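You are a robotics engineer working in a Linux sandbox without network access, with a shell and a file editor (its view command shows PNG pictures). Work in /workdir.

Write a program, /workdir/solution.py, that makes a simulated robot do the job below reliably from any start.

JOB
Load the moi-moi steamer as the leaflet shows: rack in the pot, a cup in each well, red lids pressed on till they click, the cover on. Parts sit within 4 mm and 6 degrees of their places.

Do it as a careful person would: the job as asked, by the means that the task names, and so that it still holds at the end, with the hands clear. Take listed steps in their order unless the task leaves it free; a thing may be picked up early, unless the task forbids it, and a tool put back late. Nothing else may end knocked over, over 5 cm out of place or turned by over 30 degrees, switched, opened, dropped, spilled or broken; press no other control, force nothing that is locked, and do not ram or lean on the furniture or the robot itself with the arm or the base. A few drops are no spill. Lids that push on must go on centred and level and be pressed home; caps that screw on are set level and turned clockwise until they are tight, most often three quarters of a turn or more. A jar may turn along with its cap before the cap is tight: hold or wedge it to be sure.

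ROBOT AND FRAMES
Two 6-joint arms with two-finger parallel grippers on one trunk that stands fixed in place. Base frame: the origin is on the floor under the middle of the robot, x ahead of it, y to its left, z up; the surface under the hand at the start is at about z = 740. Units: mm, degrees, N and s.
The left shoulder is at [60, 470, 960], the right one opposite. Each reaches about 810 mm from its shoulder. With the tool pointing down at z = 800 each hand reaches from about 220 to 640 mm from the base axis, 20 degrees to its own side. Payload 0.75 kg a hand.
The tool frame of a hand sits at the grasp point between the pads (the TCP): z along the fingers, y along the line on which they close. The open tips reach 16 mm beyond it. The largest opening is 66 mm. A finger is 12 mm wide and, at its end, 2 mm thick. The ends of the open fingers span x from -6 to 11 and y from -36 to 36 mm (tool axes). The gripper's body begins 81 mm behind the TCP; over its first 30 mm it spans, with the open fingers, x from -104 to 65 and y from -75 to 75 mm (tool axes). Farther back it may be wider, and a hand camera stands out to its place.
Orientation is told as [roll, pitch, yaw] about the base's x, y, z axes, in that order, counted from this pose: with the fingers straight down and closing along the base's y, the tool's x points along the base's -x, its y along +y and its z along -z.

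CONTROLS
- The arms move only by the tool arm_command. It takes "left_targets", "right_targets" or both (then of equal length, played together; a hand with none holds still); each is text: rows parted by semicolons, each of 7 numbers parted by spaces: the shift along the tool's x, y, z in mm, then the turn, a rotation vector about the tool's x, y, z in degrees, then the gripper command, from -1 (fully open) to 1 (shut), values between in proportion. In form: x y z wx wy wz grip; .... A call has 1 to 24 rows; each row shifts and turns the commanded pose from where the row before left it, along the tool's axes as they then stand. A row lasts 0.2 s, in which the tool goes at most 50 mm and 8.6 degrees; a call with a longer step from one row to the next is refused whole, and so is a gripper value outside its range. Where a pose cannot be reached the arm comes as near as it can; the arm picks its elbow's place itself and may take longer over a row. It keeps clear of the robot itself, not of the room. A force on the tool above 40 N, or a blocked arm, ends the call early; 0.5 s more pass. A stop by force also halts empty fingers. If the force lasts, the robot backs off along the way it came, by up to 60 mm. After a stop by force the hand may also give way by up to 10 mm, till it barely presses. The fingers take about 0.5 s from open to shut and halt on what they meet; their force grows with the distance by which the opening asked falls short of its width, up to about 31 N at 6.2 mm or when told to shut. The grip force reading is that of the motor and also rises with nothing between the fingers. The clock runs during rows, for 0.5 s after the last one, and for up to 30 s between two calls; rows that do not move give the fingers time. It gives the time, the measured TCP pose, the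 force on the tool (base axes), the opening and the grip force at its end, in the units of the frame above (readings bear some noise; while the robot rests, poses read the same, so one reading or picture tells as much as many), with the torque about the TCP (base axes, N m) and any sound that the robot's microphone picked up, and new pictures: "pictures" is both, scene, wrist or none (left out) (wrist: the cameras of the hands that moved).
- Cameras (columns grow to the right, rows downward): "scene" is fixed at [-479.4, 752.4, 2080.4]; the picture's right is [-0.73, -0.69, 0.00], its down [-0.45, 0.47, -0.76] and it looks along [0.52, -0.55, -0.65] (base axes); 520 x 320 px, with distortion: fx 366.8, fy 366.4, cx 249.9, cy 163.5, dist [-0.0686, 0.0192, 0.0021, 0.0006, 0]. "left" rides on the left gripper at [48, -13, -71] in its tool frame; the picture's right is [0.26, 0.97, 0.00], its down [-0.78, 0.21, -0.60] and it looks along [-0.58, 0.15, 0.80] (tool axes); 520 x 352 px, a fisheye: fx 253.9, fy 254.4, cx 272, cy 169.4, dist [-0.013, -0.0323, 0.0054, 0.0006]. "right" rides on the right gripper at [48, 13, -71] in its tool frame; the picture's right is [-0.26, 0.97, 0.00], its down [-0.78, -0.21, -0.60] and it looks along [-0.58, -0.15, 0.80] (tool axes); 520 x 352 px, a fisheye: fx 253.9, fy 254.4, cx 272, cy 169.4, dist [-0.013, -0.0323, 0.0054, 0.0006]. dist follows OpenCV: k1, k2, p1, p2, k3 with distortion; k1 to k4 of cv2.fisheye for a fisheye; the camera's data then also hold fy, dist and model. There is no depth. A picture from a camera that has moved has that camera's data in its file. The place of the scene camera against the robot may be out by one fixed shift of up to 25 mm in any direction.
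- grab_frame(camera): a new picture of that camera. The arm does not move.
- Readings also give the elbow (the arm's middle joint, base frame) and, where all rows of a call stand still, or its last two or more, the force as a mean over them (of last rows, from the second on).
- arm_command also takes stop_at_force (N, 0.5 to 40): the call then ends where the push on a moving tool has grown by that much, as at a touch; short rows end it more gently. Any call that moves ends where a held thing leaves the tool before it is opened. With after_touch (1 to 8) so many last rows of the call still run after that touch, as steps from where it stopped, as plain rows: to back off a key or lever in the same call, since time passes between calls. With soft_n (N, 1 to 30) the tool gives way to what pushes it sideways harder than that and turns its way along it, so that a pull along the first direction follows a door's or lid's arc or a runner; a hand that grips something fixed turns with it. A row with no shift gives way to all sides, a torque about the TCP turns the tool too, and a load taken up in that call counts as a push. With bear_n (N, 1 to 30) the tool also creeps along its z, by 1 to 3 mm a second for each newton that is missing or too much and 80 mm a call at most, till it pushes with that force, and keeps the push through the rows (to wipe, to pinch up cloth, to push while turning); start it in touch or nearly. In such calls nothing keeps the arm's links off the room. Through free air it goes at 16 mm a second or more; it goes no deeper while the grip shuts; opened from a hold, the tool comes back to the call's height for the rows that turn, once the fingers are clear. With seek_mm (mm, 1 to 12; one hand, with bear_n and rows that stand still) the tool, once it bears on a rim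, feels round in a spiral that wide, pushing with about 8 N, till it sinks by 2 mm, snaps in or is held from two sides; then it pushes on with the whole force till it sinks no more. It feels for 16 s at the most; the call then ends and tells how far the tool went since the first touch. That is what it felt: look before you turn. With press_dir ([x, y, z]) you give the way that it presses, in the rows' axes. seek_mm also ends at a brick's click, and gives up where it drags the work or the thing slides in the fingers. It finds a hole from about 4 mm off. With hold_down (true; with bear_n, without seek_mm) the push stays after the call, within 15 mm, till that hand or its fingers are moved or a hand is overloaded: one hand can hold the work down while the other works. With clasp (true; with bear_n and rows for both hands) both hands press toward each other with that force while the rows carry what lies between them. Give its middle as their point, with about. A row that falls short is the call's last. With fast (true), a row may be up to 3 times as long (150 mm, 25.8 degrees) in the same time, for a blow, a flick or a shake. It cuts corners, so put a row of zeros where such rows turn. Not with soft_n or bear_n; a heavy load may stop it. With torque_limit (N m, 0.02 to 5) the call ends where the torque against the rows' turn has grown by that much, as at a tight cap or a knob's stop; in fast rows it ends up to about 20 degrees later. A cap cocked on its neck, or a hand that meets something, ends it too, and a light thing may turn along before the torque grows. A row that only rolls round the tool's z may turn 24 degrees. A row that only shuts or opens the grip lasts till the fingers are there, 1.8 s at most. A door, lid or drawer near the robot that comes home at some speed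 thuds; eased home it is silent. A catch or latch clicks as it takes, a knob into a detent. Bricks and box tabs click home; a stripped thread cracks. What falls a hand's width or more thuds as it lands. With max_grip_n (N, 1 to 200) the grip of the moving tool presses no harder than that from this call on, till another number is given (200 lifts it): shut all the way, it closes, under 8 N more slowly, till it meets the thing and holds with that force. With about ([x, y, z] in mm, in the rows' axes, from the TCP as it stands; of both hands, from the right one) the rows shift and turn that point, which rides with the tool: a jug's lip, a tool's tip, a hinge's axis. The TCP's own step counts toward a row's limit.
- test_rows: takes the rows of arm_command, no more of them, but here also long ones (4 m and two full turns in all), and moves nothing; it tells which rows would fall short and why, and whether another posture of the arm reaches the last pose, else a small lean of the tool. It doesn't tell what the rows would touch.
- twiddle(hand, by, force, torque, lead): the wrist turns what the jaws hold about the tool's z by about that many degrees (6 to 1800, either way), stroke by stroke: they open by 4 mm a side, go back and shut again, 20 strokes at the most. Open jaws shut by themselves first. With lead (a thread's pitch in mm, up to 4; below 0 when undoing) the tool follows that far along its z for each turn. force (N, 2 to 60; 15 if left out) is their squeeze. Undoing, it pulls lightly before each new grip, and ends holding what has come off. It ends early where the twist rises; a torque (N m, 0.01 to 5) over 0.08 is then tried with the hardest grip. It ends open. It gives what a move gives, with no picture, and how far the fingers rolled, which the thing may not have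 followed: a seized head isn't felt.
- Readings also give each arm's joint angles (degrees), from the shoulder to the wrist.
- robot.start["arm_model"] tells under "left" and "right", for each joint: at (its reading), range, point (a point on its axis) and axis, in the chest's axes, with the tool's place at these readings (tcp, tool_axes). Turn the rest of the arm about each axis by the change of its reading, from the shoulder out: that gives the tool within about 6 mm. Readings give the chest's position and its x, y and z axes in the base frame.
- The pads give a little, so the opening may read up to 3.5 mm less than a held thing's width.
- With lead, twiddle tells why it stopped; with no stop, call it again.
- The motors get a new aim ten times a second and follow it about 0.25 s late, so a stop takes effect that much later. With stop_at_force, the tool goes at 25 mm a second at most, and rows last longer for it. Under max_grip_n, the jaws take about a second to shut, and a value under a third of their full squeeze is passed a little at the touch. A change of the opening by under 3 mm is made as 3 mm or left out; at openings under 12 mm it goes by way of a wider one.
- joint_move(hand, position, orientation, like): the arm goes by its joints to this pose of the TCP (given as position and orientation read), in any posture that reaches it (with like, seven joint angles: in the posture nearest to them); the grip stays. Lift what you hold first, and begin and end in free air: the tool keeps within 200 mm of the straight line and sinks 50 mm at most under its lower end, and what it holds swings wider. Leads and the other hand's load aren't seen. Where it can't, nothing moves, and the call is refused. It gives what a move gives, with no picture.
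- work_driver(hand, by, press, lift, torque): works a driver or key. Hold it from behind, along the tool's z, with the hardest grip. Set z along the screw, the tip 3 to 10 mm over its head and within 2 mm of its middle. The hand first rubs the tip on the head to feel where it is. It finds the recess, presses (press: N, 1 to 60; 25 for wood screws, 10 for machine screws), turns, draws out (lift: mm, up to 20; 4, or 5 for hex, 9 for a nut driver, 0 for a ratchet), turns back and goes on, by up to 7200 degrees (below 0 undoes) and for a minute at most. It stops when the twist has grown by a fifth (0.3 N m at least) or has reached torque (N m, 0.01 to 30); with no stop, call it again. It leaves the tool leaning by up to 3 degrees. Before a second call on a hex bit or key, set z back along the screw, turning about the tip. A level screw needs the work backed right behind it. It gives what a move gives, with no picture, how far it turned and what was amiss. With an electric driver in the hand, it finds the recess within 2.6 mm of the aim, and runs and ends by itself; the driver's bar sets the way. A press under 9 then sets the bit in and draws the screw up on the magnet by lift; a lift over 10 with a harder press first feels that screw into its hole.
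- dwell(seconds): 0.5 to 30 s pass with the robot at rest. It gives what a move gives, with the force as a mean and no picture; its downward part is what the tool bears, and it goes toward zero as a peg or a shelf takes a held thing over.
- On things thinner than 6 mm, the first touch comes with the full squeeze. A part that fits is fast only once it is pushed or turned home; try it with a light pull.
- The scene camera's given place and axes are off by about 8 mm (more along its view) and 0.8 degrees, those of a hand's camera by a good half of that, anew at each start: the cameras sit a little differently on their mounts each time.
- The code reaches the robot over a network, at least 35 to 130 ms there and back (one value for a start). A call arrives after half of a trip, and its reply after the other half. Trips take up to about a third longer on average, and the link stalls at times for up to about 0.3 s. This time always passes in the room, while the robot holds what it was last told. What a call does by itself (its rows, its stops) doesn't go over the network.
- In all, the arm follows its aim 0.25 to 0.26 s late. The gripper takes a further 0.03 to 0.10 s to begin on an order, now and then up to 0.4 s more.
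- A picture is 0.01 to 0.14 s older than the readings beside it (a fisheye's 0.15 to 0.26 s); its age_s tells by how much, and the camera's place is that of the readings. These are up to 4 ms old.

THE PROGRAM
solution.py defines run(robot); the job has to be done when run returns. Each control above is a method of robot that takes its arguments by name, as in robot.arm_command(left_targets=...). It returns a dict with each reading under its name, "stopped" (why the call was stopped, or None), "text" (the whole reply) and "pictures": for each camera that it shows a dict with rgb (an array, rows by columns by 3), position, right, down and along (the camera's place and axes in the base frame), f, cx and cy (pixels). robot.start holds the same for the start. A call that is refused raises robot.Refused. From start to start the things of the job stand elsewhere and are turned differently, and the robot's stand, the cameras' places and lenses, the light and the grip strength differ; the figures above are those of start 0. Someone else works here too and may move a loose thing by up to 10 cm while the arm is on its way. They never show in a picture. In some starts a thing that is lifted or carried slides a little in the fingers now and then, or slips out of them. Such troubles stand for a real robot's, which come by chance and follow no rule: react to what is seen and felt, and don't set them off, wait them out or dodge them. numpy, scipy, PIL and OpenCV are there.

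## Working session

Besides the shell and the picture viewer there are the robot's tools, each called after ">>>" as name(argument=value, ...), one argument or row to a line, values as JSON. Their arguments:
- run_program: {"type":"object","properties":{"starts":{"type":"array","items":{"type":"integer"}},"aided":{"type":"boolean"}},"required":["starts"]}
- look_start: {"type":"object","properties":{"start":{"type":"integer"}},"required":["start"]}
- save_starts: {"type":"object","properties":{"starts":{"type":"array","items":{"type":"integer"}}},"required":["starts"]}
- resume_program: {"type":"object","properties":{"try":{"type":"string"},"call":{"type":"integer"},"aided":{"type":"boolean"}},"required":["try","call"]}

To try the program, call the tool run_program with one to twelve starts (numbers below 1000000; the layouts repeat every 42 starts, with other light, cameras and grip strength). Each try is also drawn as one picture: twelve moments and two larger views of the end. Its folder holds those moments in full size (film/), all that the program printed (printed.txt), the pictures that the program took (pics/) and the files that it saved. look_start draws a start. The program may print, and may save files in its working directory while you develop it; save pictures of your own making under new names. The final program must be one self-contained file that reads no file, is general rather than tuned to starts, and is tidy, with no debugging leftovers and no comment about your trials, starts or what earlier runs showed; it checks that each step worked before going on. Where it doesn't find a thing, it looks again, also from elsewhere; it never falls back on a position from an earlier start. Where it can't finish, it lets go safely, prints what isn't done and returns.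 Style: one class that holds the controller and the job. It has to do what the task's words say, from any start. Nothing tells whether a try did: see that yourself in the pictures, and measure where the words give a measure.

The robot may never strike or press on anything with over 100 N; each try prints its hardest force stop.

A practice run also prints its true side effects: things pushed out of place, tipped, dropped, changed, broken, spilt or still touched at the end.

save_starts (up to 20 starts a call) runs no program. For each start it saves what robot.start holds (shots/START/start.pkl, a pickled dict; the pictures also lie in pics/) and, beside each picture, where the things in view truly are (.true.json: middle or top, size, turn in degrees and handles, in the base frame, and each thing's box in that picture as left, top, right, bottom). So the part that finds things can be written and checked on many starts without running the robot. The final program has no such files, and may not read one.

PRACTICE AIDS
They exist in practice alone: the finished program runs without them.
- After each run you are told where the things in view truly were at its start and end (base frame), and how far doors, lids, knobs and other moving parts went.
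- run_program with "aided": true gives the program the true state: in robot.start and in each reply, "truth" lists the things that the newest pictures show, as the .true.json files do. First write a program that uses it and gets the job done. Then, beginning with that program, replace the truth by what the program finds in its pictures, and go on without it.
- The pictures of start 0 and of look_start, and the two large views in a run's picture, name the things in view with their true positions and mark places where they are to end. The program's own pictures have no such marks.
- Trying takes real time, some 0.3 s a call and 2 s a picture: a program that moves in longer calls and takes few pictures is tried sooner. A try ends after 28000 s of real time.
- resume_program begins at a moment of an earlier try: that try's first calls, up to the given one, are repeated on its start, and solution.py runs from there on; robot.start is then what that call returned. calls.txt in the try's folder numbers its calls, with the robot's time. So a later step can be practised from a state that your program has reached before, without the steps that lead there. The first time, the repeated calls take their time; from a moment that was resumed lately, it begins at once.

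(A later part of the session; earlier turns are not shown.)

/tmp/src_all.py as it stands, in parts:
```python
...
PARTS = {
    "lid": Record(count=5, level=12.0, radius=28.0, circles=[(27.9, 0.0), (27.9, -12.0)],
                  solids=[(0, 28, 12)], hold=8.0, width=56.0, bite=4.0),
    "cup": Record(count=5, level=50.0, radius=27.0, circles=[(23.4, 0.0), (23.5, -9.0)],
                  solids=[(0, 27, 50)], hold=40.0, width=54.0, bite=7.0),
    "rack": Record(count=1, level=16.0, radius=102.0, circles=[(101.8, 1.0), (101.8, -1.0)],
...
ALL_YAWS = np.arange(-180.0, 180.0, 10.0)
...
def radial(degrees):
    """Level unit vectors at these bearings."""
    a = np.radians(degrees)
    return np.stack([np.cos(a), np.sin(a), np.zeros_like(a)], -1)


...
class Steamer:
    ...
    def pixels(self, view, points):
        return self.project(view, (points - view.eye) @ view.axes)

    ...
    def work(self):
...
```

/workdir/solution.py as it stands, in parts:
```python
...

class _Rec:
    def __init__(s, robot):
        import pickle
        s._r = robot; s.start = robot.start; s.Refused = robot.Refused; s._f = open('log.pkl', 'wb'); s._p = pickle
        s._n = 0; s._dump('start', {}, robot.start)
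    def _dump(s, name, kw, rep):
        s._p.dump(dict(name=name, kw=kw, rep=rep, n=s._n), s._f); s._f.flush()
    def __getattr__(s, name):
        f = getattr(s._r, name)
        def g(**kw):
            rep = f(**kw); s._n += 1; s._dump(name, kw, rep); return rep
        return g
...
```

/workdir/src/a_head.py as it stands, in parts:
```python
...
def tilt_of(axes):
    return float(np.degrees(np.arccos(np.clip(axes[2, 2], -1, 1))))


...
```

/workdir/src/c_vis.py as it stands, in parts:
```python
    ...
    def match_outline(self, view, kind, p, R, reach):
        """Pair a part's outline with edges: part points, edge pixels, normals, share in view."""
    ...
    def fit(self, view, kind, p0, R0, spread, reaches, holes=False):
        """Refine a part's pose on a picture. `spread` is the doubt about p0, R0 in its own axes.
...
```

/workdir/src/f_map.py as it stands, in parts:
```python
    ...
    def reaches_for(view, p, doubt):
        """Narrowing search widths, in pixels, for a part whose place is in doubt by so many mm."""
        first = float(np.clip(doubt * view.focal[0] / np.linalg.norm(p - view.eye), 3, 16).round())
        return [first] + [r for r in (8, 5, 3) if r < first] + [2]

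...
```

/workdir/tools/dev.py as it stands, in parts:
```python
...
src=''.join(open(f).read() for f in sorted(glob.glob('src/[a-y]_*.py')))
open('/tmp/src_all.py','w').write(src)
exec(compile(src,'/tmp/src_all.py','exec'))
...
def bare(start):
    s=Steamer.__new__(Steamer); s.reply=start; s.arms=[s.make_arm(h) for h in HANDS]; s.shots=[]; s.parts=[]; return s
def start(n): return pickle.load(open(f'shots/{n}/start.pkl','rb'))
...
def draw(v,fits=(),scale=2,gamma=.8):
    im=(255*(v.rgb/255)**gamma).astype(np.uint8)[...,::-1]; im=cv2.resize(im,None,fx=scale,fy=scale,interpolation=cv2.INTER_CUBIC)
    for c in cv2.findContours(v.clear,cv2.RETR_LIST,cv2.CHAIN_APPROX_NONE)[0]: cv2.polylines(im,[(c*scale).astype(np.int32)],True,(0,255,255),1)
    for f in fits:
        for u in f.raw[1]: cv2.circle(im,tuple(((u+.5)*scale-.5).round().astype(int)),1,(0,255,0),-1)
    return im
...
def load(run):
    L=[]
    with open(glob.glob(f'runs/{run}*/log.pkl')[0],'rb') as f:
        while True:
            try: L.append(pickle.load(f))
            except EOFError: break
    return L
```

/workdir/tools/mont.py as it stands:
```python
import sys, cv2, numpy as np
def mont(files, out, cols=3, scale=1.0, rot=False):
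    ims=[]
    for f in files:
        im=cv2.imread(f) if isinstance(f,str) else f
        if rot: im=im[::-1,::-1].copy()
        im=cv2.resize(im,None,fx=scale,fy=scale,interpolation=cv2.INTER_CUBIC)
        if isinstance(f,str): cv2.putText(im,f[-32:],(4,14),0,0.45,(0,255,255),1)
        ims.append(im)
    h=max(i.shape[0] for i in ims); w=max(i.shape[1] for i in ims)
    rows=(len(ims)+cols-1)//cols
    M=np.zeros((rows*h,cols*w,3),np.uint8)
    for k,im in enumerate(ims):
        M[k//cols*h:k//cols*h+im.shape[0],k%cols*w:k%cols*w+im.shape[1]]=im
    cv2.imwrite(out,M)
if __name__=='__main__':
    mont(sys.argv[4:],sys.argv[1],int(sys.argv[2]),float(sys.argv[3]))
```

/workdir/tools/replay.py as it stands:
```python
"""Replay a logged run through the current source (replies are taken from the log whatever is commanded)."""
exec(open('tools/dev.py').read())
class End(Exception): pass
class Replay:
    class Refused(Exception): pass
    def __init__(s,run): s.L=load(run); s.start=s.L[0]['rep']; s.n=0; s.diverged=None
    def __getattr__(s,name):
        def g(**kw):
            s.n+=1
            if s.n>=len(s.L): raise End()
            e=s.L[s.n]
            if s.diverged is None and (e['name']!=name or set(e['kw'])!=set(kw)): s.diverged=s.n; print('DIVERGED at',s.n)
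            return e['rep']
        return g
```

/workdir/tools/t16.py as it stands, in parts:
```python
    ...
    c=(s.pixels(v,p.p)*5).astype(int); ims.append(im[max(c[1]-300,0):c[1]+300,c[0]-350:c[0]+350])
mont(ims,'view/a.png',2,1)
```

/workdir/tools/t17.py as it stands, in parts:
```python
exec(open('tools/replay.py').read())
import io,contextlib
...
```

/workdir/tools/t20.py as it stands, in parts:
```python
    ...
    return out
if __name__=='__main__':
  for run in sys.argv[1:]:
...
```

>>> run_program(
  starts=[0,14,26,5],
  aided=true,
)

```text
start 0: the program ran to its end; ended at 1148 s after 707 calls; force stops 0; side effects: none; picture: runs/023_start0/film.png
truly, at the start (base frame, mm): steamer pot middle [540.0, 114.0, 790.0], turned 4.0 degrees; steamer rack middle [590.0, 355.0, 782.0], turned -90.0 degrees; moi-moi cup middle [275.0, 116.0, 765.0], turned -120.0 degrees; moi-moi cup middle [556.0, 527.0, 765.0], turned -143.0 degrees; moi-moi cup middle [444.0, 357.0, 765.0], turned 86.0 degrees; moi-moi cup middle [747.0, 474.0, 765.0], turned 74.0 degrees; moi-moi cup middle [417.0, 475.0, 765.0], turned -103.0 degrees; steamer cover middle [595.0, -160.0, 760.0], turned -90.0 degrees; red cup lid middle [432.0, -61.0, 746.0], turned -89.0 degrees; red cup lid middle [325.0, -32.0, 746.0], turned 121.0 degrees; red cup lid middle [360.0, -243.0, 746.0], turned -108.0 degrees; red cup lid middle [644.0, -375.0, 746.0], turned 33.0 degrees; red cup lid middle [436.0, -413.0, 746.0], turned 103.0 degrees
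truly, at the end (base frame, mm): steamer pot middle [325.0, 7.0, 790.0], turned 8.0 degrees; steamer rack middle [327.0, 6.0, 787.0], turned -137.0 degrees; moi-moi cup middle [372.0, -41.0, 785.0], turned -106.0 degrees; moi-moi cup middle [385.0, 34.0, 785.0], turned 130.0 degrees; moi-moi cup middle [295.0, -51.0, 785.0], turned -42.0 degrees; steamer cover middle [595.0, -160.0, 760.0], turned -90.0 degrees; red cup lid middle [372.0, -41.0, 808.0], turned 98.0 degrees; red cup lid middle [385.0, 34.0, 808.0], turned 98.0 degrees; red cup lid middle [320.0, 70.0, 808.0], turned -61.0 degrees; red cup lid middle [582.0, -392.0, 746.0], turned 33.0 degrees; red cup lid middle [263.0, 18.0, 808.0], turned -105.0 degrees
 30.46] [1.3 0.3 1.4]
      miss [-0.    0.53 22.19] [0.8 0.1 2.9]
      miss [ 0.42  0.07 15.75] [2.  1.  2.2]
      miss [-0.    0.2   7.11] [0.4 0.1 2.5]
      miss [-0.8   0.09 -0.79] [-2.  -0.5  2.3]
  grip [-0.8   0.09 -0.79] 54.6 30.8
  load [ 0.55  0.11 -0.43] [-0.09  0.73  0.  ] 0.76 1.0 True 54.6
  load [-0.04 -0.    0.03] [ 0.    0.02 -0.  ] 0.75 1.0 True 54.6
  load [ 0.02  0.   -0.06] [-0.01  0.07  0.  ] 0.75 1.0 True 54.6
  seen [0. 0. 0.] []
      miss [ 0.62 -0.62 25.28] [2.2 0.4 3.2]
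      miss [-0.64 -0.66 16.91] [ 1.3 -0.5  2.8]
      miss [-1.88  0.15  6.02] [-2.7 -1.4  2.7]
      miss [-3.11  0.07 -1.35] [-6.2 -1.2  1.6]
    again
      miss [-0.2   0.99 26.19] [-0.9 -0.6  1.9]
      miss [ 0.62 -0.54 20.37] [-1.   0.4  2.4]
      miss [ 1.98  0.17 14.3 ] [0.7 0.2 3.4]
      miss [-0.08 -0.03  6.97] [1.9 0.5 1.7]
      miss [-0.66 -0.27 -1.09] [-0.2 -0.1  2.2]
      miss [-0.66 -0.27  6.41] [-0.2 -0.1  2.2]
      miss [-2.15 -0.04 -2.03] [-3.  -1.2  2.8]
   down [-0.71  0.04  0.05] [ 0.8  0.2 11.6]
  noted [ 1.74 -0.65  0.25] 0.72 0.2
Setback: a lid cannot be brought to its place
survey lid(586,-393) cover(598,-160) pot(328,7)
pot [327.77   6.27 840.03] 7.5 [('rack', None), ('lid', 0), ('cup', 0), ('lid', 1), ('cup', 1), ('lid', 2), ('cup', 2), ('lid', 3), ('cup', 3), ('cup', 4)] (array([ 1.44, -1.1 , -0.  ]), np.float64(-0.30168222613042417))
aside lid [ 585.74 -392.87  751.98] [ 584. -392.  752.] right 15 10.0 10.0
  aim [-0.62  0.03 -0.14] 0.74 0.1 1
  aim [-0.28  0.19  0.2 ] 0.94 0.2 1
      miss [-0.97  0.06 28.99] [-0.7  0.1  2.9]
      miss [-1.51  0.04 20.49] [-2.7 -0.7  2.2]
      miss [-2.37 -0.03 13.35] [-4.2 -1.8  2.4]
      miss [-2.82 -0.06  4.29] [-8.1 -1.   2.8]
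      miss [0.45 0.48 0.64] [-8.5 -1.6  2.2]
  grip [0.45 0.48 0.64] 54.6 30.8
  load [ 0.07  0.07 -0.2 ] [0.01 0.11 0.  ] 0.76 1.0 True 54.6
  load [-0.   -0.02  0.03] [ 0.07 -0.06  0.01] 0.78 1.0 True 54.6
  load [ 0.   -0.   -0.07] [-0.01  0.13 -0.  ] 0.78 1.0 True 54.6
  seen [0. 0. 0.] []
      miss [-1.38 -0.07 22.84] [-2.7 -1.5  1.5]
      miss [-1.89 -0.03 14.51] [-4.3 -0.8  2.2]
      miss [-1.54  0.59  6.54] [-5.3 -1.   2.4]
      miss [-1.39 -0.59 -0.58] [-7.9 -0.7  2.4]
      miss [-1.39 -0.59  6.92] [-7.9 -0.7  2.4]
      miss [-0.7  -1.22 -0.31] [-7.8 -1.3  3.2]
   down [ 1.7  -0.53 -0.05] [-4.5 -1.5 12.7]
  noted [ 0.71 -0.14  0.21] 0.76 0.1
Setback: a lid cannot be brought to its place
Not done: no lid has clicked onto cup 5; the cover is not on

start 14: the program ran to its end; ended at 773 s after 467 calls; force stops 0; side effects: none; picture: runs/023_start14/film.png
truly, at the start (base frame, mm): steamer pot middle [554.0, 51.0, 790.0], turned 1.0 degrees; steamer rack middle [581.0, 303.0, 782.0], turned -98.0 degrees; moi-moi cup middle [413.0, 240.0, 765.0], turned -156.0 degrees; moi-moi cup middle [227.0, 217.0, 765.0], turned 93.0 degrees; moi-moi cup middle [296.0, 311.0, 765.0], turned -40.0 degrees; moi-moi cup middle [425.0, 476.0, 765.0], turned 10.0 degrees; moi-moi cup middle [649.0, 497.0, 765.0], turned -165.0 degrees; steamer cover middle [588.0, -227.0, 760.0], turned -92.0 degrees; red cup lid middle [309.0, 192.0, 746.0], turned 15.0 degrees; red cup lid middle [536.0, -400.0, 746.0], turned 177.0 degrees; red cup lid middle [383.0, -398.0, 746.0], turned -150.0 degrees; red cup lid middle [370.0, -198.0, 746.0], turned -81.0 degrees; red cup lid middle [329.0, -305.0, 746.0], turned 140.0 degrees
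truly, at the end (base frame, mm): steamer pot middle [339.0, 4.0, 790.0], turned 3.0 degrees; steamer rack middle [339.0, 5.0, 787.0], turned -141.0 degrees; moi-moi cup middle [380.0, -45.0, 785.0], turned -176.0 degrees; moi-moi cup middle [399.0, 28.0, 785.0], turned -95.0 degrees; moi-moi cup middle [304.0, -50.0, 785.0], turned 73.0 degrees; steamer cover middle [341.0, 4.0, 853.0], turned -60.0 degrees; red cup lid middle [399.0, 28.0, 808.0], turned 84.0 degrees; red cup lid middle [304.0, -50.0, 808.0], turned 32.0 degrees; red cup lid middle [276.0, 21.0, 808.0], turned -3.0 degrees; red cup lid middle [380.0, -45.0, 808.0], turned 169.0 degrees; red cup lid middle [337.0, 69.0, 808.0], turned -168.0 degrees
.1  -1.58] [-2.6  0.2  2.3]
    again
      miss [ 0.04  0.32 27.07] [ 1.2 -0.9  3.1]
      miss [-0.03  0.42 19.04] [-0.4 -0.6  3.1]
      miss [-0.21  0.45 12.75] [ 0.9 -1.3  2.6]
      miss [-1.39  0.78  5.83] [-1.1 -0.3  2.9]
      miss [-0.11  0.9   1.23] [-0.9  0.1  2.5]
  grip [-0.11  0.9   1.23] 55.0 29.0
  load [-0.61  0.2  -0.99] [-0.04  0.45 -0.  ] 0.78 1.0 True 55.0
  load [ 0.14 -0.05 -0.18] [-0.11  0.14  0.  ] 0.68 1.0 True 55.0
  load [0.09 0.   0.06] [-0.23  0.08 -0.  ] 0.61 1.0 True 55.0
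  seen [ 0.04 -0.26  0.36] ['rack', 'cup', 'lid']
      miss [-0.3  -0.4  28.55] [-1.2  0.7  3.2]
      miss [ 0.09  0.1  21.24] [ 0.1 -0.7  2.9]
      miss [ 0.51  0.69 14.53] [-0.3  1.2  2.7]
      miss [ 0.13 -0.36  7.14] [0.7 1.2 3.1]
      miss [ 0.19 -0.48 -1.13] [-2.  -2.3  2.3]
      miss [ 0.19 -0.48 10.37] [-2.  -2.3  2.3]
      miss [0.52 0.16 5.96] [-0.3 -1.   2.3]
      miss [ 0.05 -0.63 -0.53] [-2.3 -1.5  1.7]
   down [ 0.16  0.02 -0.1 ] [ 3.3  3.9 11.3]
   press 12 [300.56 -51.42 815.07] [-1.4 -2.1  8.1]
   press 16 [300.66 -51.22 814.81] [-2.6 -3.  17.8]
HEARD snap
   press 19 [300.41 -51.67 813.87] [ 2.1  4.6 19.7]
  noted [-0.22 -0.18 -0.41] 0.72 0.3
pot [334.74   2.98 839.99] 3.0 [('rack', None), ('lid', 0), ('cup', 0), ('lid', 1), ('cup', 1), ('lid', 2), ('cup', 2), ('lid', 3), ('cup', 3), ('lid', 4), ('cup', 4)] (array([ 0.28,  0.45, -0.  ]), np.float64(0.31350424444718783))
fetch cover [ 583.86 -226.93  749.7 ] [334.74   2.98 841.99] right 15 30.0 60.0
  aim [-0.23  0.2  -1.34] 0.56 0.2 1
  aim [-0.24  0.08 -1.47] 0.47 0.1 1
      miss [ 0.12  0.42 30.55] [-0.4  0.   1.8]
      miss [-0.11  0.42 23.57] [0.4 1.  3.3]
      miss [-1.17  0.33 14.53] [-1.  -0.5  2.7]
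      miss [-0.22 -0.37  7.53] [-2.2 -0.6  2.1]
      miss [ 0.03 -0.47 -0.69] [-0.9 -0.8  2.7]
  grip [ 0.03 -0.47 -0.69] 31.2 29.7
  load [-0.01  0.67 -0.27] [ 0.18 -0.01 -0.  ] 0.28 1.0 True 31.2
  LOAD not fitted 31.2
  load [-0.09  0.23 -0.05] [-0.07  0.01 -0.  ] 0.25 1.0 True 31.2
  seen [0. 0. 0.] []
      miss [ 2.86 -0.81 33.15] [-0.3  0.8 -0.7]
      miss [-0.76  0.9  23.31] [ 0.4  0.1 -0.7]
      miss [-0.66  1.02 15.5 ] [-0.8  0.4  0.5]
      miss [-1.63 -0.25  6.69] [ 0.1  1.3 -0.4]
      miss [-0.97 -0.01  0.07] [-1.8 -1.1  0.2]
      miss [-0.97 -0.01 11.57] [-1.8 -1.1  0.2]
      miss [0.49 0.6  6.97] [-0.3  0.8  0.8]
      miss [ 0.85 -0.49 -0.19] [-0.1  0.   0.6]
   down [1.54 0.35 0.67] [1.8 2.3 7.4]
  noted [0.27 0.02 0.46] 0.42 0.1
The steamer is loaded.

start 26: the program ran to its end; ended at 1020 s after 582 calls; force stops 0; side effects: none; picture: runs/023_start26/film.png
truly, at the start (base frame, mm): steamer pot middle [609.0, 41.0, 790.0], turned 0.0 degrees; steamer rack middle [589.0, 280.0, 782.0], turned 1.0 degrees; moi-moi cup middle [369.0, 389.0, 765.0], turned -152.0 degrees; moi-moi cup middle [335.0, 193.0, 765.0], turned 76.0 degrees; moi-moi cup middle [774.0, 459.0, 765.0], turned 175.0 degrees; moi-moi cup middle [475.0, 447.0, 765.0], turned -104.0 degrees; moi-moi cup middle [457.0, 539.0, 765.0], turned -158.0 degrees; steamer cover middle [645.0, -210.0, 760.0], turned -90.0 degrees; red cup lid middle [369.0, -118.0, 746.0], turned 46.0 degrees; red cup lid middle [452.0, -210.0, 746.0], turned -98.0 degrees; red cup lid middle [369.0, 10.0, 746.0], turned -78.0 degrees; red cup lid middle [419.0, -472.0, 746.0], turned 52.0 degrees; red cup lid middle [624.0, -460.0, 746.0], turned -10.0 degrees
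truly, at the end (base frame, mm): steamer pot middle [325.0, -9.0, 790.0], turned 3.0 degrees; steamer rack middle [324.0, -8.0, 787.0], turned -69.0 degrees; moi-moi cup middle [385.0, 15.0, 785.0], turned 136.0 degrees; moi-moi cup middle [365.0, -58.0, 785.0], turned 123.0 degrees; moi-moi cup middle [291.0, -61.0, 785.0], turned 70.0 degrees; steamer cover middle [326.0, -7.0, 853.0], turned -49.0 degrees; red cup lid middle [261.0, 10.0, 808.0], turned 149.0 degrees; red cup lid middle [385.0, 15.0, 808.0], turned -94.0 degrees; red cup lid middle [320.0, 58.0, 808.0], turned -41.0 degrees; red cup lid middle [291.0, -61.0, 808.0], turned -83.0 degrees; red cup lid middle [365.0, -58.0, 808.0], turned -48.0 degrees
oad [-0.22  0.6  -0.27] [-0.16  0.36  0.  ] 0.79 1.0 True 54.7
  load [ 0.11 -0.15 -0.08] [ 0.16  0.16 -0.  ] 0.79 1.0 True 54.7
  load [ 0.17 -0.01 -0.42] [ 0.18 -0.13 -0.  ] 0.61 1.0 True 54.7
  seen [0.23 0.1  0.35] ['pot', 'rack', 'cup', 'lid', 'lid']
      miss [ 1.8   0.38 29.85] [1.9 1.4 2.4]
      miss [ 0.86 -0.45 22.1 ] [0.9 1.9 2.9]
      miss [-0.03 -0.48 13.96] [ 0.5 -0.1  1.8]
      miss [-0.43 -0.02  6.71] [-0.1 -0.4  1.8]
      miss [-0.77  1.31 -0.04] [ 0.2 -0.3  2.6]
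    again
      miss [ 0.78  1.87 29.69] [0.8 1.1 2.4]
      miss [-0.14  0.32 20.26] [-0.6 -0.2  2. ]
      miss [-0.29 -0.24 13.52] [0.  2.2 2.2]
      miss [0.25 0.56 7.84] [0.4 1.9 2.4]
      miss [-0.26 -0.84 -0.82] [0.3 0.5 1.6]
      miss [-0.26 -0.84 10.68] [0.3 0.5 1.6]
      miss [-0.04 -0.28  4.93] [-0.9  0.   1.9]
      miss [ 0.24 -0.13  0.39] [0.5 1.  3.4]
   down [0.49 0.05 0.27] [ 1.5  3.7 10.3]
   press 12 [360.56 -57.72 815.89] [-1.5 -2.3  8.8]
   press 16 [360.6  -57.45 815.1 ] [-0.5 -0.8 17.8]
   press 19 [360.77 -57.12 814.99] [ 0.6  1.8 18.9]
HEARD snap
   press 22 [360.17 -57.77 814.27] [-1.5 -3.  20.8]
  noted [ 0.91 -0.25 -0.72] 0.81 0.3
pot [320.25  -7.18 840.03] 3.0 [('rack', None), ('lid', 0), ('cup', 0), ('lid', 1), ('cup', 1), ('lid', 2), ('cup', 2), ('lid', 3), ('cup', 3), ('lid', 4), ('cup', 4)] (array([-0.98,  0.52, -0.  ]), np.float64(0.6354477496015818))
fetch cover [ 640.9  -209.03  749.77] [320.25  -7.18 842.03] right 15 20.0 60.0
  aim [ 0.07  0.34 -0.79] 0.56 0.1 1
  aim [-0.55  0.27 -1.07] 0.5 0.1 1
      miss [-2.52 -1.23 26.63] [-7.8 -5.   2.1]
      miss [-2.88 -1.17 17.54] [-14.7  -7.    1.8]
      miss [-0.12  0.26 12.04] [-15.5  -7.4   0.8]
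      miss [2.05 1.56 7.76] [6.1 1.4 1.5]
      miss [1.43 1.11 1.71] [-2.2 -0.3  2. ]
  grip [1.43 1.11 1.71] 31.4 33.1
  load [-0.62  0.64 -0.16] [ 0.17 -0.04 -0.  ] 0.35 1.0 True 31.4
  load [-0.3   0.06  0.04] [-0.09  0.07 -0.  ] 0.28 1.0 True 31.4
  load [-0.09 -0.29  0.17] [ 0.02  0.01 -0.  ] 0.29 1.0 True 31.4
  seen [0. 0. 0.] []
      miss [ 2.23 -0.35 31.01] [-0.2  1.1  0.5]
      miss [ 1.5  -0.42 23.57] [0.2 1.5 0.9]
      miss [ 0.28 -0.18 15.33] [1.8 1.  0.7]
      miss [-0.42 -0.07  6.44] [ 0.8  0.6 -0.3]
      miss [-0.85 -0.21  1.3 ] [ 0.6 -1.2 -0.4]
      miss [-0.85 -0.21 12.8 ] [ 0.6 -1.2 -0.4]
      miss [0.41 1.3  5.92] [0.7 0.4 0.1]
      miss [0.17 0.47 0.85] [0.9 0.7 1.3]
   down [0.76 1.2  1.92] [0.6 1.5 5.2]
  noted [-0.47 -0.25  0.43] 0.44 0.1
The steamer is loaded.

start 5: the program ran to its end; ended at 933 s after 504 calls; force stops 0; side effects: none; picture: runs/023_start5/film.png
truly, at the start (base frame, mm): steamer pot middle [550.0, 0.0, 790.0], turned 0.0 degrees; steamer rack middle [597.0, 239.0, 782.0], turned -88.0 degrees; moi-moi cup middle [346.0, 233.0, 765.0], turned 176.0 degrees; moi-moi cup middle [531.0, 404.0, 765.0], turned -89.0 degrees; moi-moi cup middle [351.0, 33.0, 765.0], turned 6.0 degrees; moi-moi cup middle [430.0, 295.0, 765.0], turned 39.0 degrees; moi-moi cup middle [611.0, 513.0, 765.0], turned -24.0 degrees; steamer cover middle [588.0, -249.0, 760.0], turned -87.0 degrees; red cup lid middle [381.0, -175.0, 746.0], turned -153.0 degrees; red cup lid middle [293.0, -409.0, 746.0], turned -63.0 degrees; red cup lid middle [393.0, -508.0, 746.0], turned 153.0 degrees; red cup lid middle [390.0, -340.0, 746.0], turned 101.0 degrees; red cup lid middle [589.0, -454.0, 746.0], turned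 34.0 degrees
truly, at the end (base frame, mm): steamer pot middle [316.0, 6.0, 790.0], turned -9.0 degrees; steamer rack middle [316.0, 5.0, 787.0], turned -153.0 degrees; moi-moi cup middle [381.0, 14.0, 785.0], turned -140.0 degrees; moi-moi cup middle [345.0, -54.0, 785.0], turned 2.0 degrees; moi-moi cup middle [271.0, -42.0, 785.0], turned -160.0 degrees; steamer cover middle [318.0, 7.0, 853.0], turned -47.0 degrees; red cup lid middle [345.0, -54.0, 808.0], turned 66.0 degrees; red cup lid middle [327.0, 68.0, 808.0], turned 4.0 degrees; red cup lid middle [260.0, 35.0, 808.0], turned -62.0 degrees; red cup lid middle [381.0, 14.0, 808.0], turned 101.0 degrees; red cup lid middle [271.0, -42.0, 808.0], turned -117.0 degrees
0.4  3. ]
      miss [-1.54  0.04 13.63] [-4.  -0.9  2.1]
      miss [-3.24  0.14  4.14] [-7.2 -2.3  2.9]
      miss [-1.42  0.13  0.16] [-8.2 -1.2  1.8]
  grip [-1.42  0.13  0.16] 55.0 30.3
  load [ 0.07  0.4  -0.46] [-0.2   0.54  0.01] 0.78 1.0 True 55.0
  load [-0.15 -0.12 -0.22] [-0.3  -0.03 -0.01] 0.68 1.0 True 54.6
  load [-0.08  0.07  0.22] [-0.02  0.51  0.  ] 0.61 0.98 True 54.6
  seen [ 0.46 -0.14  0.7 ] ['rack', 'cup', 'lid']
      miss [-0.15  1.91 28.29] [-0.1  1.7  2.9]
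      miss [ 0.15 -0.25 21.35] [-0.3  1.2  2.7]
      miss [ 0.3  -0.66 14.04] [0.6 0.7 1.4]
      miss [ 0.34 -0.12  6.84] [1.3 0.7 2.6]
      miss [ 0.15  0.09 -0.21] [1.8 1.  1.4]
      miss [ 0.15  0.09 11.29] [1.8 1.  1.4]
      miss [0.16 0.01 5.52] [ 0.1 -0.9  2.5]
      miss [-0.56 -0.04 -0.18] [ 0.  -0.2  1.2]
   down [-0.43  0.23 -0.2 ] [-3.3 -4.1  7.6]
   press 12 [276.63 -43.01 815.59] [-0.3 -0.2 14.4]
   press 16 [276.48 -42.93 815.54] [ 2.2  4.2 19.2]
   press 19 [276.4  -42.91 815.63] [-0.3  0.  15.5]
HEARD snap
   press 22 [276.71 -43.08 814.79] [ 2.4  2.1 22.2]
  noted [-0.55  0.02 -0.68] 0.74 0.5
pot [321.5    4.72 840.02] -9.5 [('rack', None), ('lid', 0), ('cup', 0), ('lid', 1), ('cup', 1), ('lid', 2), ('cup', 2), ('lid', 3), ('cup', 3), ('lid', 4), ('cup', 4)] (array([ 0.17, -1.9 , -0.  ]), np.float64(-0.19649635734691628))
fetch cover [ 590.65 -252.81  749.69] [321.5    4.72 842.02] right 15 20.0 60.0
  aim [-0.26  0.01 -1.3 ] 0.58 0.1 1
  aim [-0.21  0.34 -1.43] 0.5 0.1 1
      miss [-2.2  -0.38 28.56] [-2.  -1.5  1.9]
      miss [-1.88 -1.1  20.4 ] [-5.7 -1.1  2.3]
      miss [-2.32 -1.62 11.13] [-8.8 -3.3  2.3]
      miss [-0.17 -0.43  5.04] [-7.9 -2.9  2.7]
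      miss [0.08 0.02 0.34] [-9.  -3.8  1.7]
  grip [0.08 0.02 0.34] 31.3 29.9
  load [-0.24  0.31  0.2 ] [ 0.24 -0.12 -0.  ] 0.29 1.0 True 31.3
  load [-0.1   0.25 -0.09] [-0.05  0.05 -0.  ] 0.22 1.0 True 31.3
  load [-0.11  0.18  0.13] [-0.07 -0.11  0.  ] 0.28 1.0 True 31.3
  seen [0. 0. 0.] []
      miss [ 2.52 -1.09 30.59] [0.  0.8 0. ]
      miss [ 0.09 -1.44 21.77] [0.8 1.5 1.5]
      miss [-0.39 -0.21 13.42] [-0.5 -2.6 -0.6]
      miss [0.61 1.44 8.81] [1.4 0.7 0.4]
      miss [-0.19  0.57  4.58] [1.2 1.9 0.8]
      miss [-0.58 -0.19  0.05] [1.2 1.5 0. ]
      miss [-0.58 -0.19 11.55] [1.2 1.5 0. ]
      miss [-0.61  0.36  5.12] [1.5 0.9 0.8]
      miss [ 2.01 -0.51  0.09] [-0.2 -0.3  0.4]
   down [ 2.2  -0.14  1.05] [-0.5  0.3  9.8]
  noted [-0.13  0.23  0.56] 0.39 0.1
The steamer is loaded.
```

```bash
cd /workdir; for r in runs/023_*; do echo $r; grep -v "^  " $r/printed.txt | cut -c1-150 | grep -v "^fetch\|HEARD snap\|^aside" | cut -c1-130; echo "again: $(grep -c again $r/printed.txt) caught $(grep -c CAUGHT $r/printed.txt) snaps $(grep -c 'HEARD snap' $r/printed.txt)"; done; grep "^fetch" runs/023_start0/printed.txt
```

```text
runs/023_start0
survey lid(435,-62) lid(327,-32) cup(748,475) cup(420,477) cup(446,358) cup(278,117) cup(558,528) lid(363,-245) lid(649,-375) lid(
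drag left [542.2  116.51 839.83] [325.   0. 740.] [249.15 -40.69 804.83] 0.0 30.000000000000014
pot [327.92   7.3  840.  ] 7.5 [] 
pot [327.94   7.12 840.01] 7.5 [('rack', None)] (array([ 0.97, -0.63, -0.  ]), np.float64(-0.27031108623515365))
Setback: a lid cannot be brought to its place
survey lid(587,-391) cover(598,-160) pot(328,7)
pot [327.77   6.67 839.99] 7.5 [('rack', None), ('lid', 0), ('cup', 0), ('lid', 1), ('cup', 1), ('lid', 2), ('cup', 2), ('lid', 3)
Setback: a lid cannot be brought to its place
survey lid(585,-393) cover(598,-160) pot(328,7)
pot [327.66   6.63 840.01] 7.5 [('rack', None), ('lid', 0), ('cup', 0), ('lid', 1), ('cup', 1), ('lid', 2), ('cup', 2), ('lid', 3)
Setback: a lid cannot be brought to its place
survey lid(586,-393) cover(598,-160) pot(328,7)
pot [327.77   6.27 840.03] 7.5 [('rack', None), ('lid', 0), ('cup', 0), ('lid', 1), ('cup', 1), ('lid', 2), ('cup', 2), ('lid', 3)
Setback: a lid cannot be brought to its place
Not done: no lid has clicked onto cup 5; the cover is not on
again: 9 caught 0 snaps 4
runs/023_start14
survey lid(304,191) cup(644,497) cup(420,475) cup(291,310) cup(223,215) cup(408,239) lid(367,-199) lid(534,-400) lid(381,-400) lid
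drag left [550.32  50.5  840.01] [325.   0. 740.] [246.52 -17.59 805.01] 7.999999999999972 0.0
Setback: a pot is not where it was
survey lid(304,191) cup(643,498) cup(419,476) cup(290,310) cup(222,215) cup(408,239) lid(367,-199) lid(533,-400) lid(380,-399) lid
drag left [504.21  72.8  840.03] [325.   0. 740.] [245.36 -32.35 805.03] 0.0 20.0
pot [334.42   3.48 840.05] 3.0 [] 
pot [334.68   3.51 840.03] 3.0 [('rack', None)] (array([ 0.53,  0.27, -0.  ]), np.float64(0.251856494374465))
pot [334.74   2.98 839.99] 3.0 [('rack', None), ('lid', 0), ('cup', 0), ('lid', 1), ('cup', 1), ('lid', 2), ('cup', 2), ('lid', 3)
The steamer is loaded.
again: 3 caught 0 snaps 5
runs/023_start26
survey lid(364,11) cup(768,461) cup(470,449) cup(452,541) cup(365,391) cup(331,195) lid(448,-211) lid(364,-118) lid(621,-461) lid(
Setback: a lid is not where it was
survey lid(416,-5) cup(769,461) cup(452,541) cup(470,449) cup(364,391) cup(330,194) lid(448,-211) lid(363,-118) lid(620,-460) lid(
drag left [604.21  41.62 840.02] [325.   0. 740.] [247.64 -11.53 818.02] 21.99999999999997 -10.0
STOPPED out of reach ["left hand out of reach, approached as far as the arm can: row 7 (row 7: the arm would meet the robot's body
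pot [309.74 -16.64 840.03] 1.0 [] 
drag left [309.74 -16.64 840.03] [325.   0. 740.] [383.    63.23 805.03] 0.0 -130.0
pot [318.85  -7.51 840.04] 3.0 [] 
pot [319.37  -7.29 840.05] 3.5 [('rack', None)] (array([-1.19,  0.92, -0.  ]), np.float64(-0.26916949686857095))
pot [320.25  -7.18 840.03] 3.0 [('rack', None), ('lid', 0), ('cup', 0), ('lid', 1), ('cup', 1), ('lid', 2), ('cup', 2), ('lid', 3)
The steamer is loaded.
again: 7 caught 0 snaps 5
runs/023_start5
survey cup(540,402) cup(438,293) cup(353,232) cup(620,509) lid(385,-178) cup(356,31) lid(591,-458) lid(395,-512) lid(393,-343) lid
drag right [555.81  -4.07 840.04] [325.   0. 740.] [249.06   1.34 805.04] 14.999999999999972 20.0
pot [321.27   5.14 840.03] -9.0 [] 
pot [321.6    4.53 840.01] -9.5 [('rack', None)] (array([ 0.45, -1.31, -0.  ]), np.float64(0.01942886304897229))
Setback: a cup is not where it was
survey cup(622,509) cup(541,401) lid(591,-458) lid(395,-512) lid(393,-344) lid(296,-411) lid(385,-178) cover(591,-254) pot(322,5)
pot [321.4    4.94 840.03] -9.5 [('rack', None), ('cup', 0), ('cup', 1), ('cup', 2)] (array([ 0.61, -2.08, -0.  ]), np.float64(-0.
Setback: a cup is not where it was
survey cup(622,509) cup(541,401) lid(385,-178) lid(591,-458) lid(394,-511) lid(393,-343) lid(295,-411) cover(590,-254) pot(322,5)
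pot [321.9    4.48 840.06] -10.0 [('rack', None), ('cup', 0), ('cup', 1), ('cup', 2)] (array([ 0.64, -2.19, -0.  ]), np.float64(0.
pot [321.5    4.72 840.02] -9.5 [('rack', None), ('lid', 0), ('cup', 0), ('lid', 1), ('cup', 1), ('lid', 2), ('cup', 2), ('lid', 3
The steamer is loaded.
again: 2 caught 0 snaps 5
fetch rack [590.17 356.3  755.65] [327.92   7.3  760.8 ] left 15 -10.0 -60.0
fetch cup [284.17 209.23 790.07] [372.74 -40.14 809.76] left 15 -50.0 -46.77031108623514
fetch cup [446.04 357.7  790.05] [386.94  33.82 810.22] left 15 -20.0 25.22968891376486
fetch cup [419.34 475.77 789.95] [321.38  69.93 810.21] left 15 0.0 97.22968891376486
fetch cup [557.21 527.58 789.72] [266.57  18.25 810.37] left 15 10.0 173.22968891376485
fetch cup [587.9  475.78 789.96] [298.56 -49.71 810.48] left 15 0.0 245.22968891376485
fetch lid [ 416.85 -162.    752.14] [375.05 -41.41 814.53] right 15 130.0 -34.77031108623514
fetch lid [ 279.64 -188.47  752.03] [387.33  33.08 814.13] right 15 50.0 37.22968891376486
fetch lid [ 363.02 -244.3   752.12] [321.27  69.37 814.43] right 15 40.0 85.22968891376486
fetch lid [ 440.41 -414.14  752.2 ] [259.86  15.01 814.54] right 15 10.0 161.22968891376485
```

View /workdir/runs/023_start14/film.png

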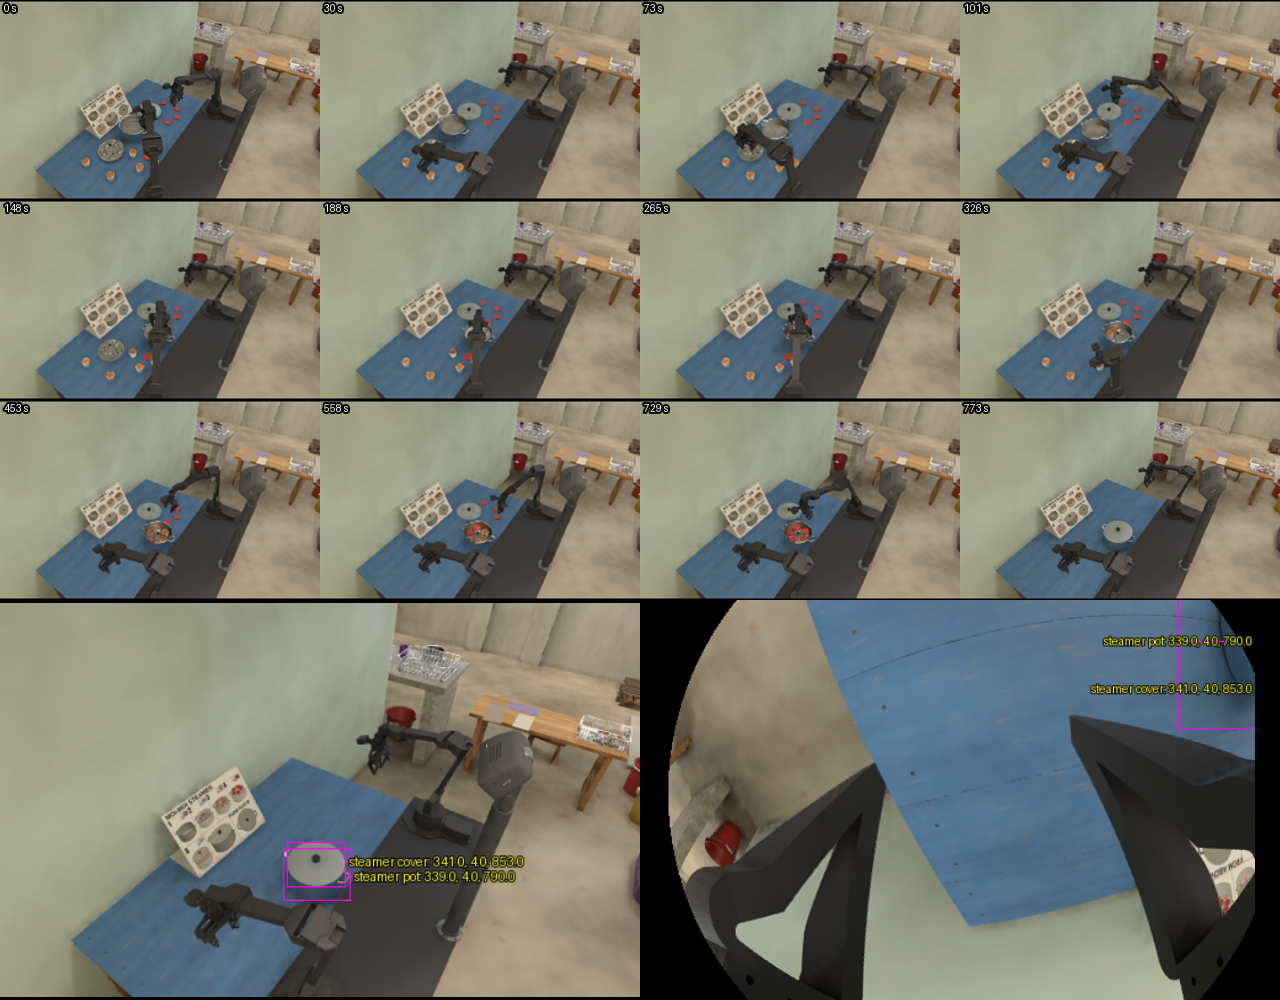

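```bash
cd /workdir; grep -v "miss" runs/023_start5/printed.txt | grep -B3 -A1 "Setback" | cut -c1-150; grep -n -A3 "fetch cup \[54" runs/023_start5/printed.txt | cut -c1-150; cat > tools/where.py <<'E'
"""replay a run with the solution it was run with; save the views at each Setback / marked event"""
import sys,pickle,glob,io,contextlib,numpy as np,cv2
sys.path.insert(0,'tools')
exec(open('tools/replay.py').read())
def replay(run,own=True,hook=None,quiet=True):
    g={}
    src=open(glob.glob(f'runs/{run}*/solution.py')[0]).read() if own else open('/tmp/src_all.py').read()
    src=src.split('\nclass _Rec')[0]
    exec(compile(src,'sol','exec'),g)
    r=Replay(run); S=g['Steamer']; s=S(r); ev=[]; last={}
    of=S.fresh_view
    def fv(self,arm):
        v=of(self,arm); v.n=r.n; last['v']=v; return v
    S.fresh_view=fv
    import copy
    def pr(*a,**k):
        t=' '.join(str(x) for x in a)
        if not quiet: print(r.n,t)
        if any(w in t for w in ('Setback','LOAD','CAUGHT','STOPPED')):
            ev.append(Record(n=r.n,text=t,v=last.get('v'),parts=[copy.copy(p) for p in s.parts],load=[copy.copy(a.load) for a in s.arms]))
    g['print']=pr
    if hook: hook(g,s,r)
    try: s.work()
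    except End: pass
    return s,ev
if __name__=='__main__':
    s,ev=replay(sys.argv[1]); ims=[]
    for e in ev:
        print(e.n,e.text[:100],e.v.n)
        im=draw(e.v,scale=1)
        for p in e.parts:
            if ((p.p-e.v.eye)@e.v.axes)[2]>0:
                for u in s.pixels(e.v,p.p+PARTS[p.kind].circles[0][0]*radial(ALL_YAWS)): cv2.circle(im,tuple(u.round().astype(int).tolist()),1,(0,255,0),-1)
        cv2.putText(im,f'{e.n} {e.text[:50]}',(2,12),0,.4,(255,255,255)); ims.append(im)
    ims=ims[:6]
    while len(ims)%2: ims.append(ims[0]*0)
    cv2.imwrite('view/a.png',np.vstack([np.hstack(ims[i:i+2]) for i in range(0,len(ims),2)]))
    for e in ev: e.v.arm=Record(hand=e.v.arm.hand); e.v.shot=None
    pickle.dump([dict(n=e.n,text=e.text,v=vars(e.v),parts=[(p.kind,p.p) for p in e.parts],load=[l and vars(l) for l in e.load]) for e in ev],open('/tmp/ev.pkl','wb'))
E
time python3 tools/where.py 023_start5
```

```text
  noted [ 0.22 -0.98  0.15] 0.9 0.2
fetch cup [540.92 401.27 790.16] [265.44  33.03 809.3 ] left 15 -10.0 156.51942886304897
  aim [-0.49  0.26  1.09] 0.9 0.2 2
Setback: a cup is not where it was
survey cup(622,509) cup(541,401) lid(591,-458) lid(395,-512) lid(393,-344) lid(296,-411) lid(385,-178) cover(591,-254) pot(322,5)
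pot [321.4    4.94 840.03] -9.5 [('rack', None), ('cup', 0), ('cup', 1), ('cup', 2)] (array([ 0.61, -2.08, -0.  ]), np.float64(-0.193584198607482))
fetch cup [540.74 401.23 790.08] [265.35  32.61 809.9 ] left 15 -10.0 156.30641580139252
  aim [-0.35  0.09  1.  ] 0.89 0.2 1
Setback: a cup is not where it was
survey cup(622,509) cup(541,401) lid(385,-178) lid(591,-458) lid(394,-511) lid(393,-343) lid(295,-411) cover(590,-254) pot(322,5)
135:fetch cup [540.92 401.27 790.16] [265.44  33.03 809.3 ] left 15 -10.0 156.51942886304897
136-  aim [-0.49  0.26  1.09] 0.9 0.2 2
137-Setback: a cup is not where it was
138-survey cup(622,509) cup(541,401) lid(591,-458) lid(395,-512) lid(393,-344) lid(296,-411) lid(385,-178) cover(591,-254) pot(322,5)
--
140:fetch cup [540.74 401.23 790.08] [265.35  32.61 809.9 ] left 15 -10.0 156.30641580139252
141-  aim [-0.35  0.09  1.  ] 0.89 0.2 1
142-Setback: a cup is not where it was
143-survey cup(622,509) cup(541,401) lid(385,-178) lid(591,-458) lid(394,-511) lid(393,-343) lid(295,-411) cover(590,-254) pot(322,5)
--
145:fetch cup [540.64 400.9  790.08] [265.9   32.09 810.13] left 15 -10.0 156.25402236070653
146-  aim [-0.32  0.42  1.22] 0.89 0.3 2
147-  aim [-0.31  0.33  0.66] 0.97 0.1 1
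148-      miss [-0.29 -1.39 30.75] [1.2 1.1 2.5]
185 Setback: a cup is not where it was 185
213 Setback: a cup is not where it was 213
real	0m18.826s
user	0m18.345s
sys	0m0.500s
```

View /workdir/view/a.png

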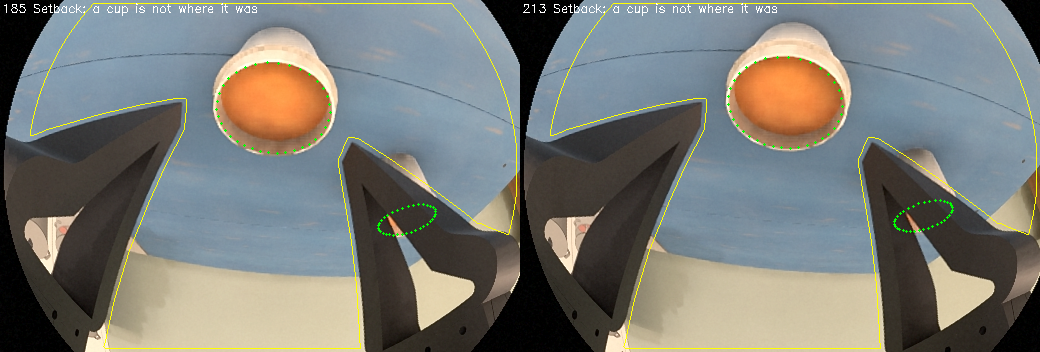

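```bash
cd /workdir; cat > tools/t23.py <<'E'
exec(open('tools/dev.py').read())
EV=pickle.load(open('/tmp/ev.pkl','rb')); s=bare(start(0)); ims=[]
for e in EV[:2]:
    v=Record(**e['v']); p=min((q for k,q in e['parts'] if k=='cup'),key=lambda q:np.linalg.norm(q-v.eye))
    for reaches in ([12],[12,8],[12,8,5],[12,8,5,3,2],[5,3,2]):
        f=s.fit(v,'cup',p,np.eye(3),[4,4,1.5,.75,.75,3],reaches)
        print(reaches,f and (f.p-p,round(f.share,2),round(f.agree,2),round(tilt_of(f.R),1)))
    f=s.fit(v,'cup',p,np.eye(3),[4,4,1.5,.75,.75,3],s.reaches_for(v,p,6))
    pts,found,n,tot=s.match_outline(v,'cup',f.p,f.R,2)
    a=draw(v,scale=1)[:180,180:370]; m=np.dstack([v.colour[k]*255 for k in('table','cup','lid')]).astype(np.uint8)[:180,180:370]
    o=np.clip(v.orange,0,255).astype(np.uint8)[:180,180:370]; o=np.dstack([o]*3)
    row=[cv2.resize(x,None,fx=2.2,fy=2.2,interpolation=cv2.INTER_NEAREST) for x in(a,m,o)]
    for u in found: cv2.circle(row[2],tuple(((u-[180,0])*2.2).round().astype(int).tolist()),1,(0,255,0),-1)
    ims.append(np.hstack(row))
cv2.imwrite('view/a.png',np.vstack(ims[:1]))
E
python3 tools/t23.py
```

```text
[12] (array([-2.02,  0.25,  2.95]), np.float64(0.73), np.float64(0.76), 1.6)
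[12, 8] (array([-1.25,  0.31,  1.61]), np.float64(0.82), np.float64(0.84), 0.6)
[12, 8, 5] (array([-0.93,  0.31,  1.07]), np.float64(0.89), np.float64(0.9), 0.3)
[12, 8, 5, 3, 2] (array([-0.8 ,  0.29,  0.86]), np.float64(0.95), np.float64(1.0), 0.2)
[5, 3, 2] (array([-0.8 ,  0.29,  0.86]), np.float64(0.95), np.float64(1.0), 0.2)
[12] (array([-1.69,  0.68,  2.33]), np.float64(0.7), np.float64(0.74), 1.4)
[12, 8] (array([-0.91,  0.73,  0.9 ]), np.float64(0.81), np.float64(0.83), 0.3)
[12, 8, 5] (array([-0.74,  0.73,  0.61]), np.float64(0.87), np.float64(0.92), 0.1)
[12, 8, 5, 3, 2] (array([-0.62,  0.71,  0.41]), np.float64(0.94), np.float64(0.97), 0.1)
[5, 3, 2] (array([-0.62,  0.71,  0.41]), np.float64(0.94), np.float64(0.97), 0.1)
```

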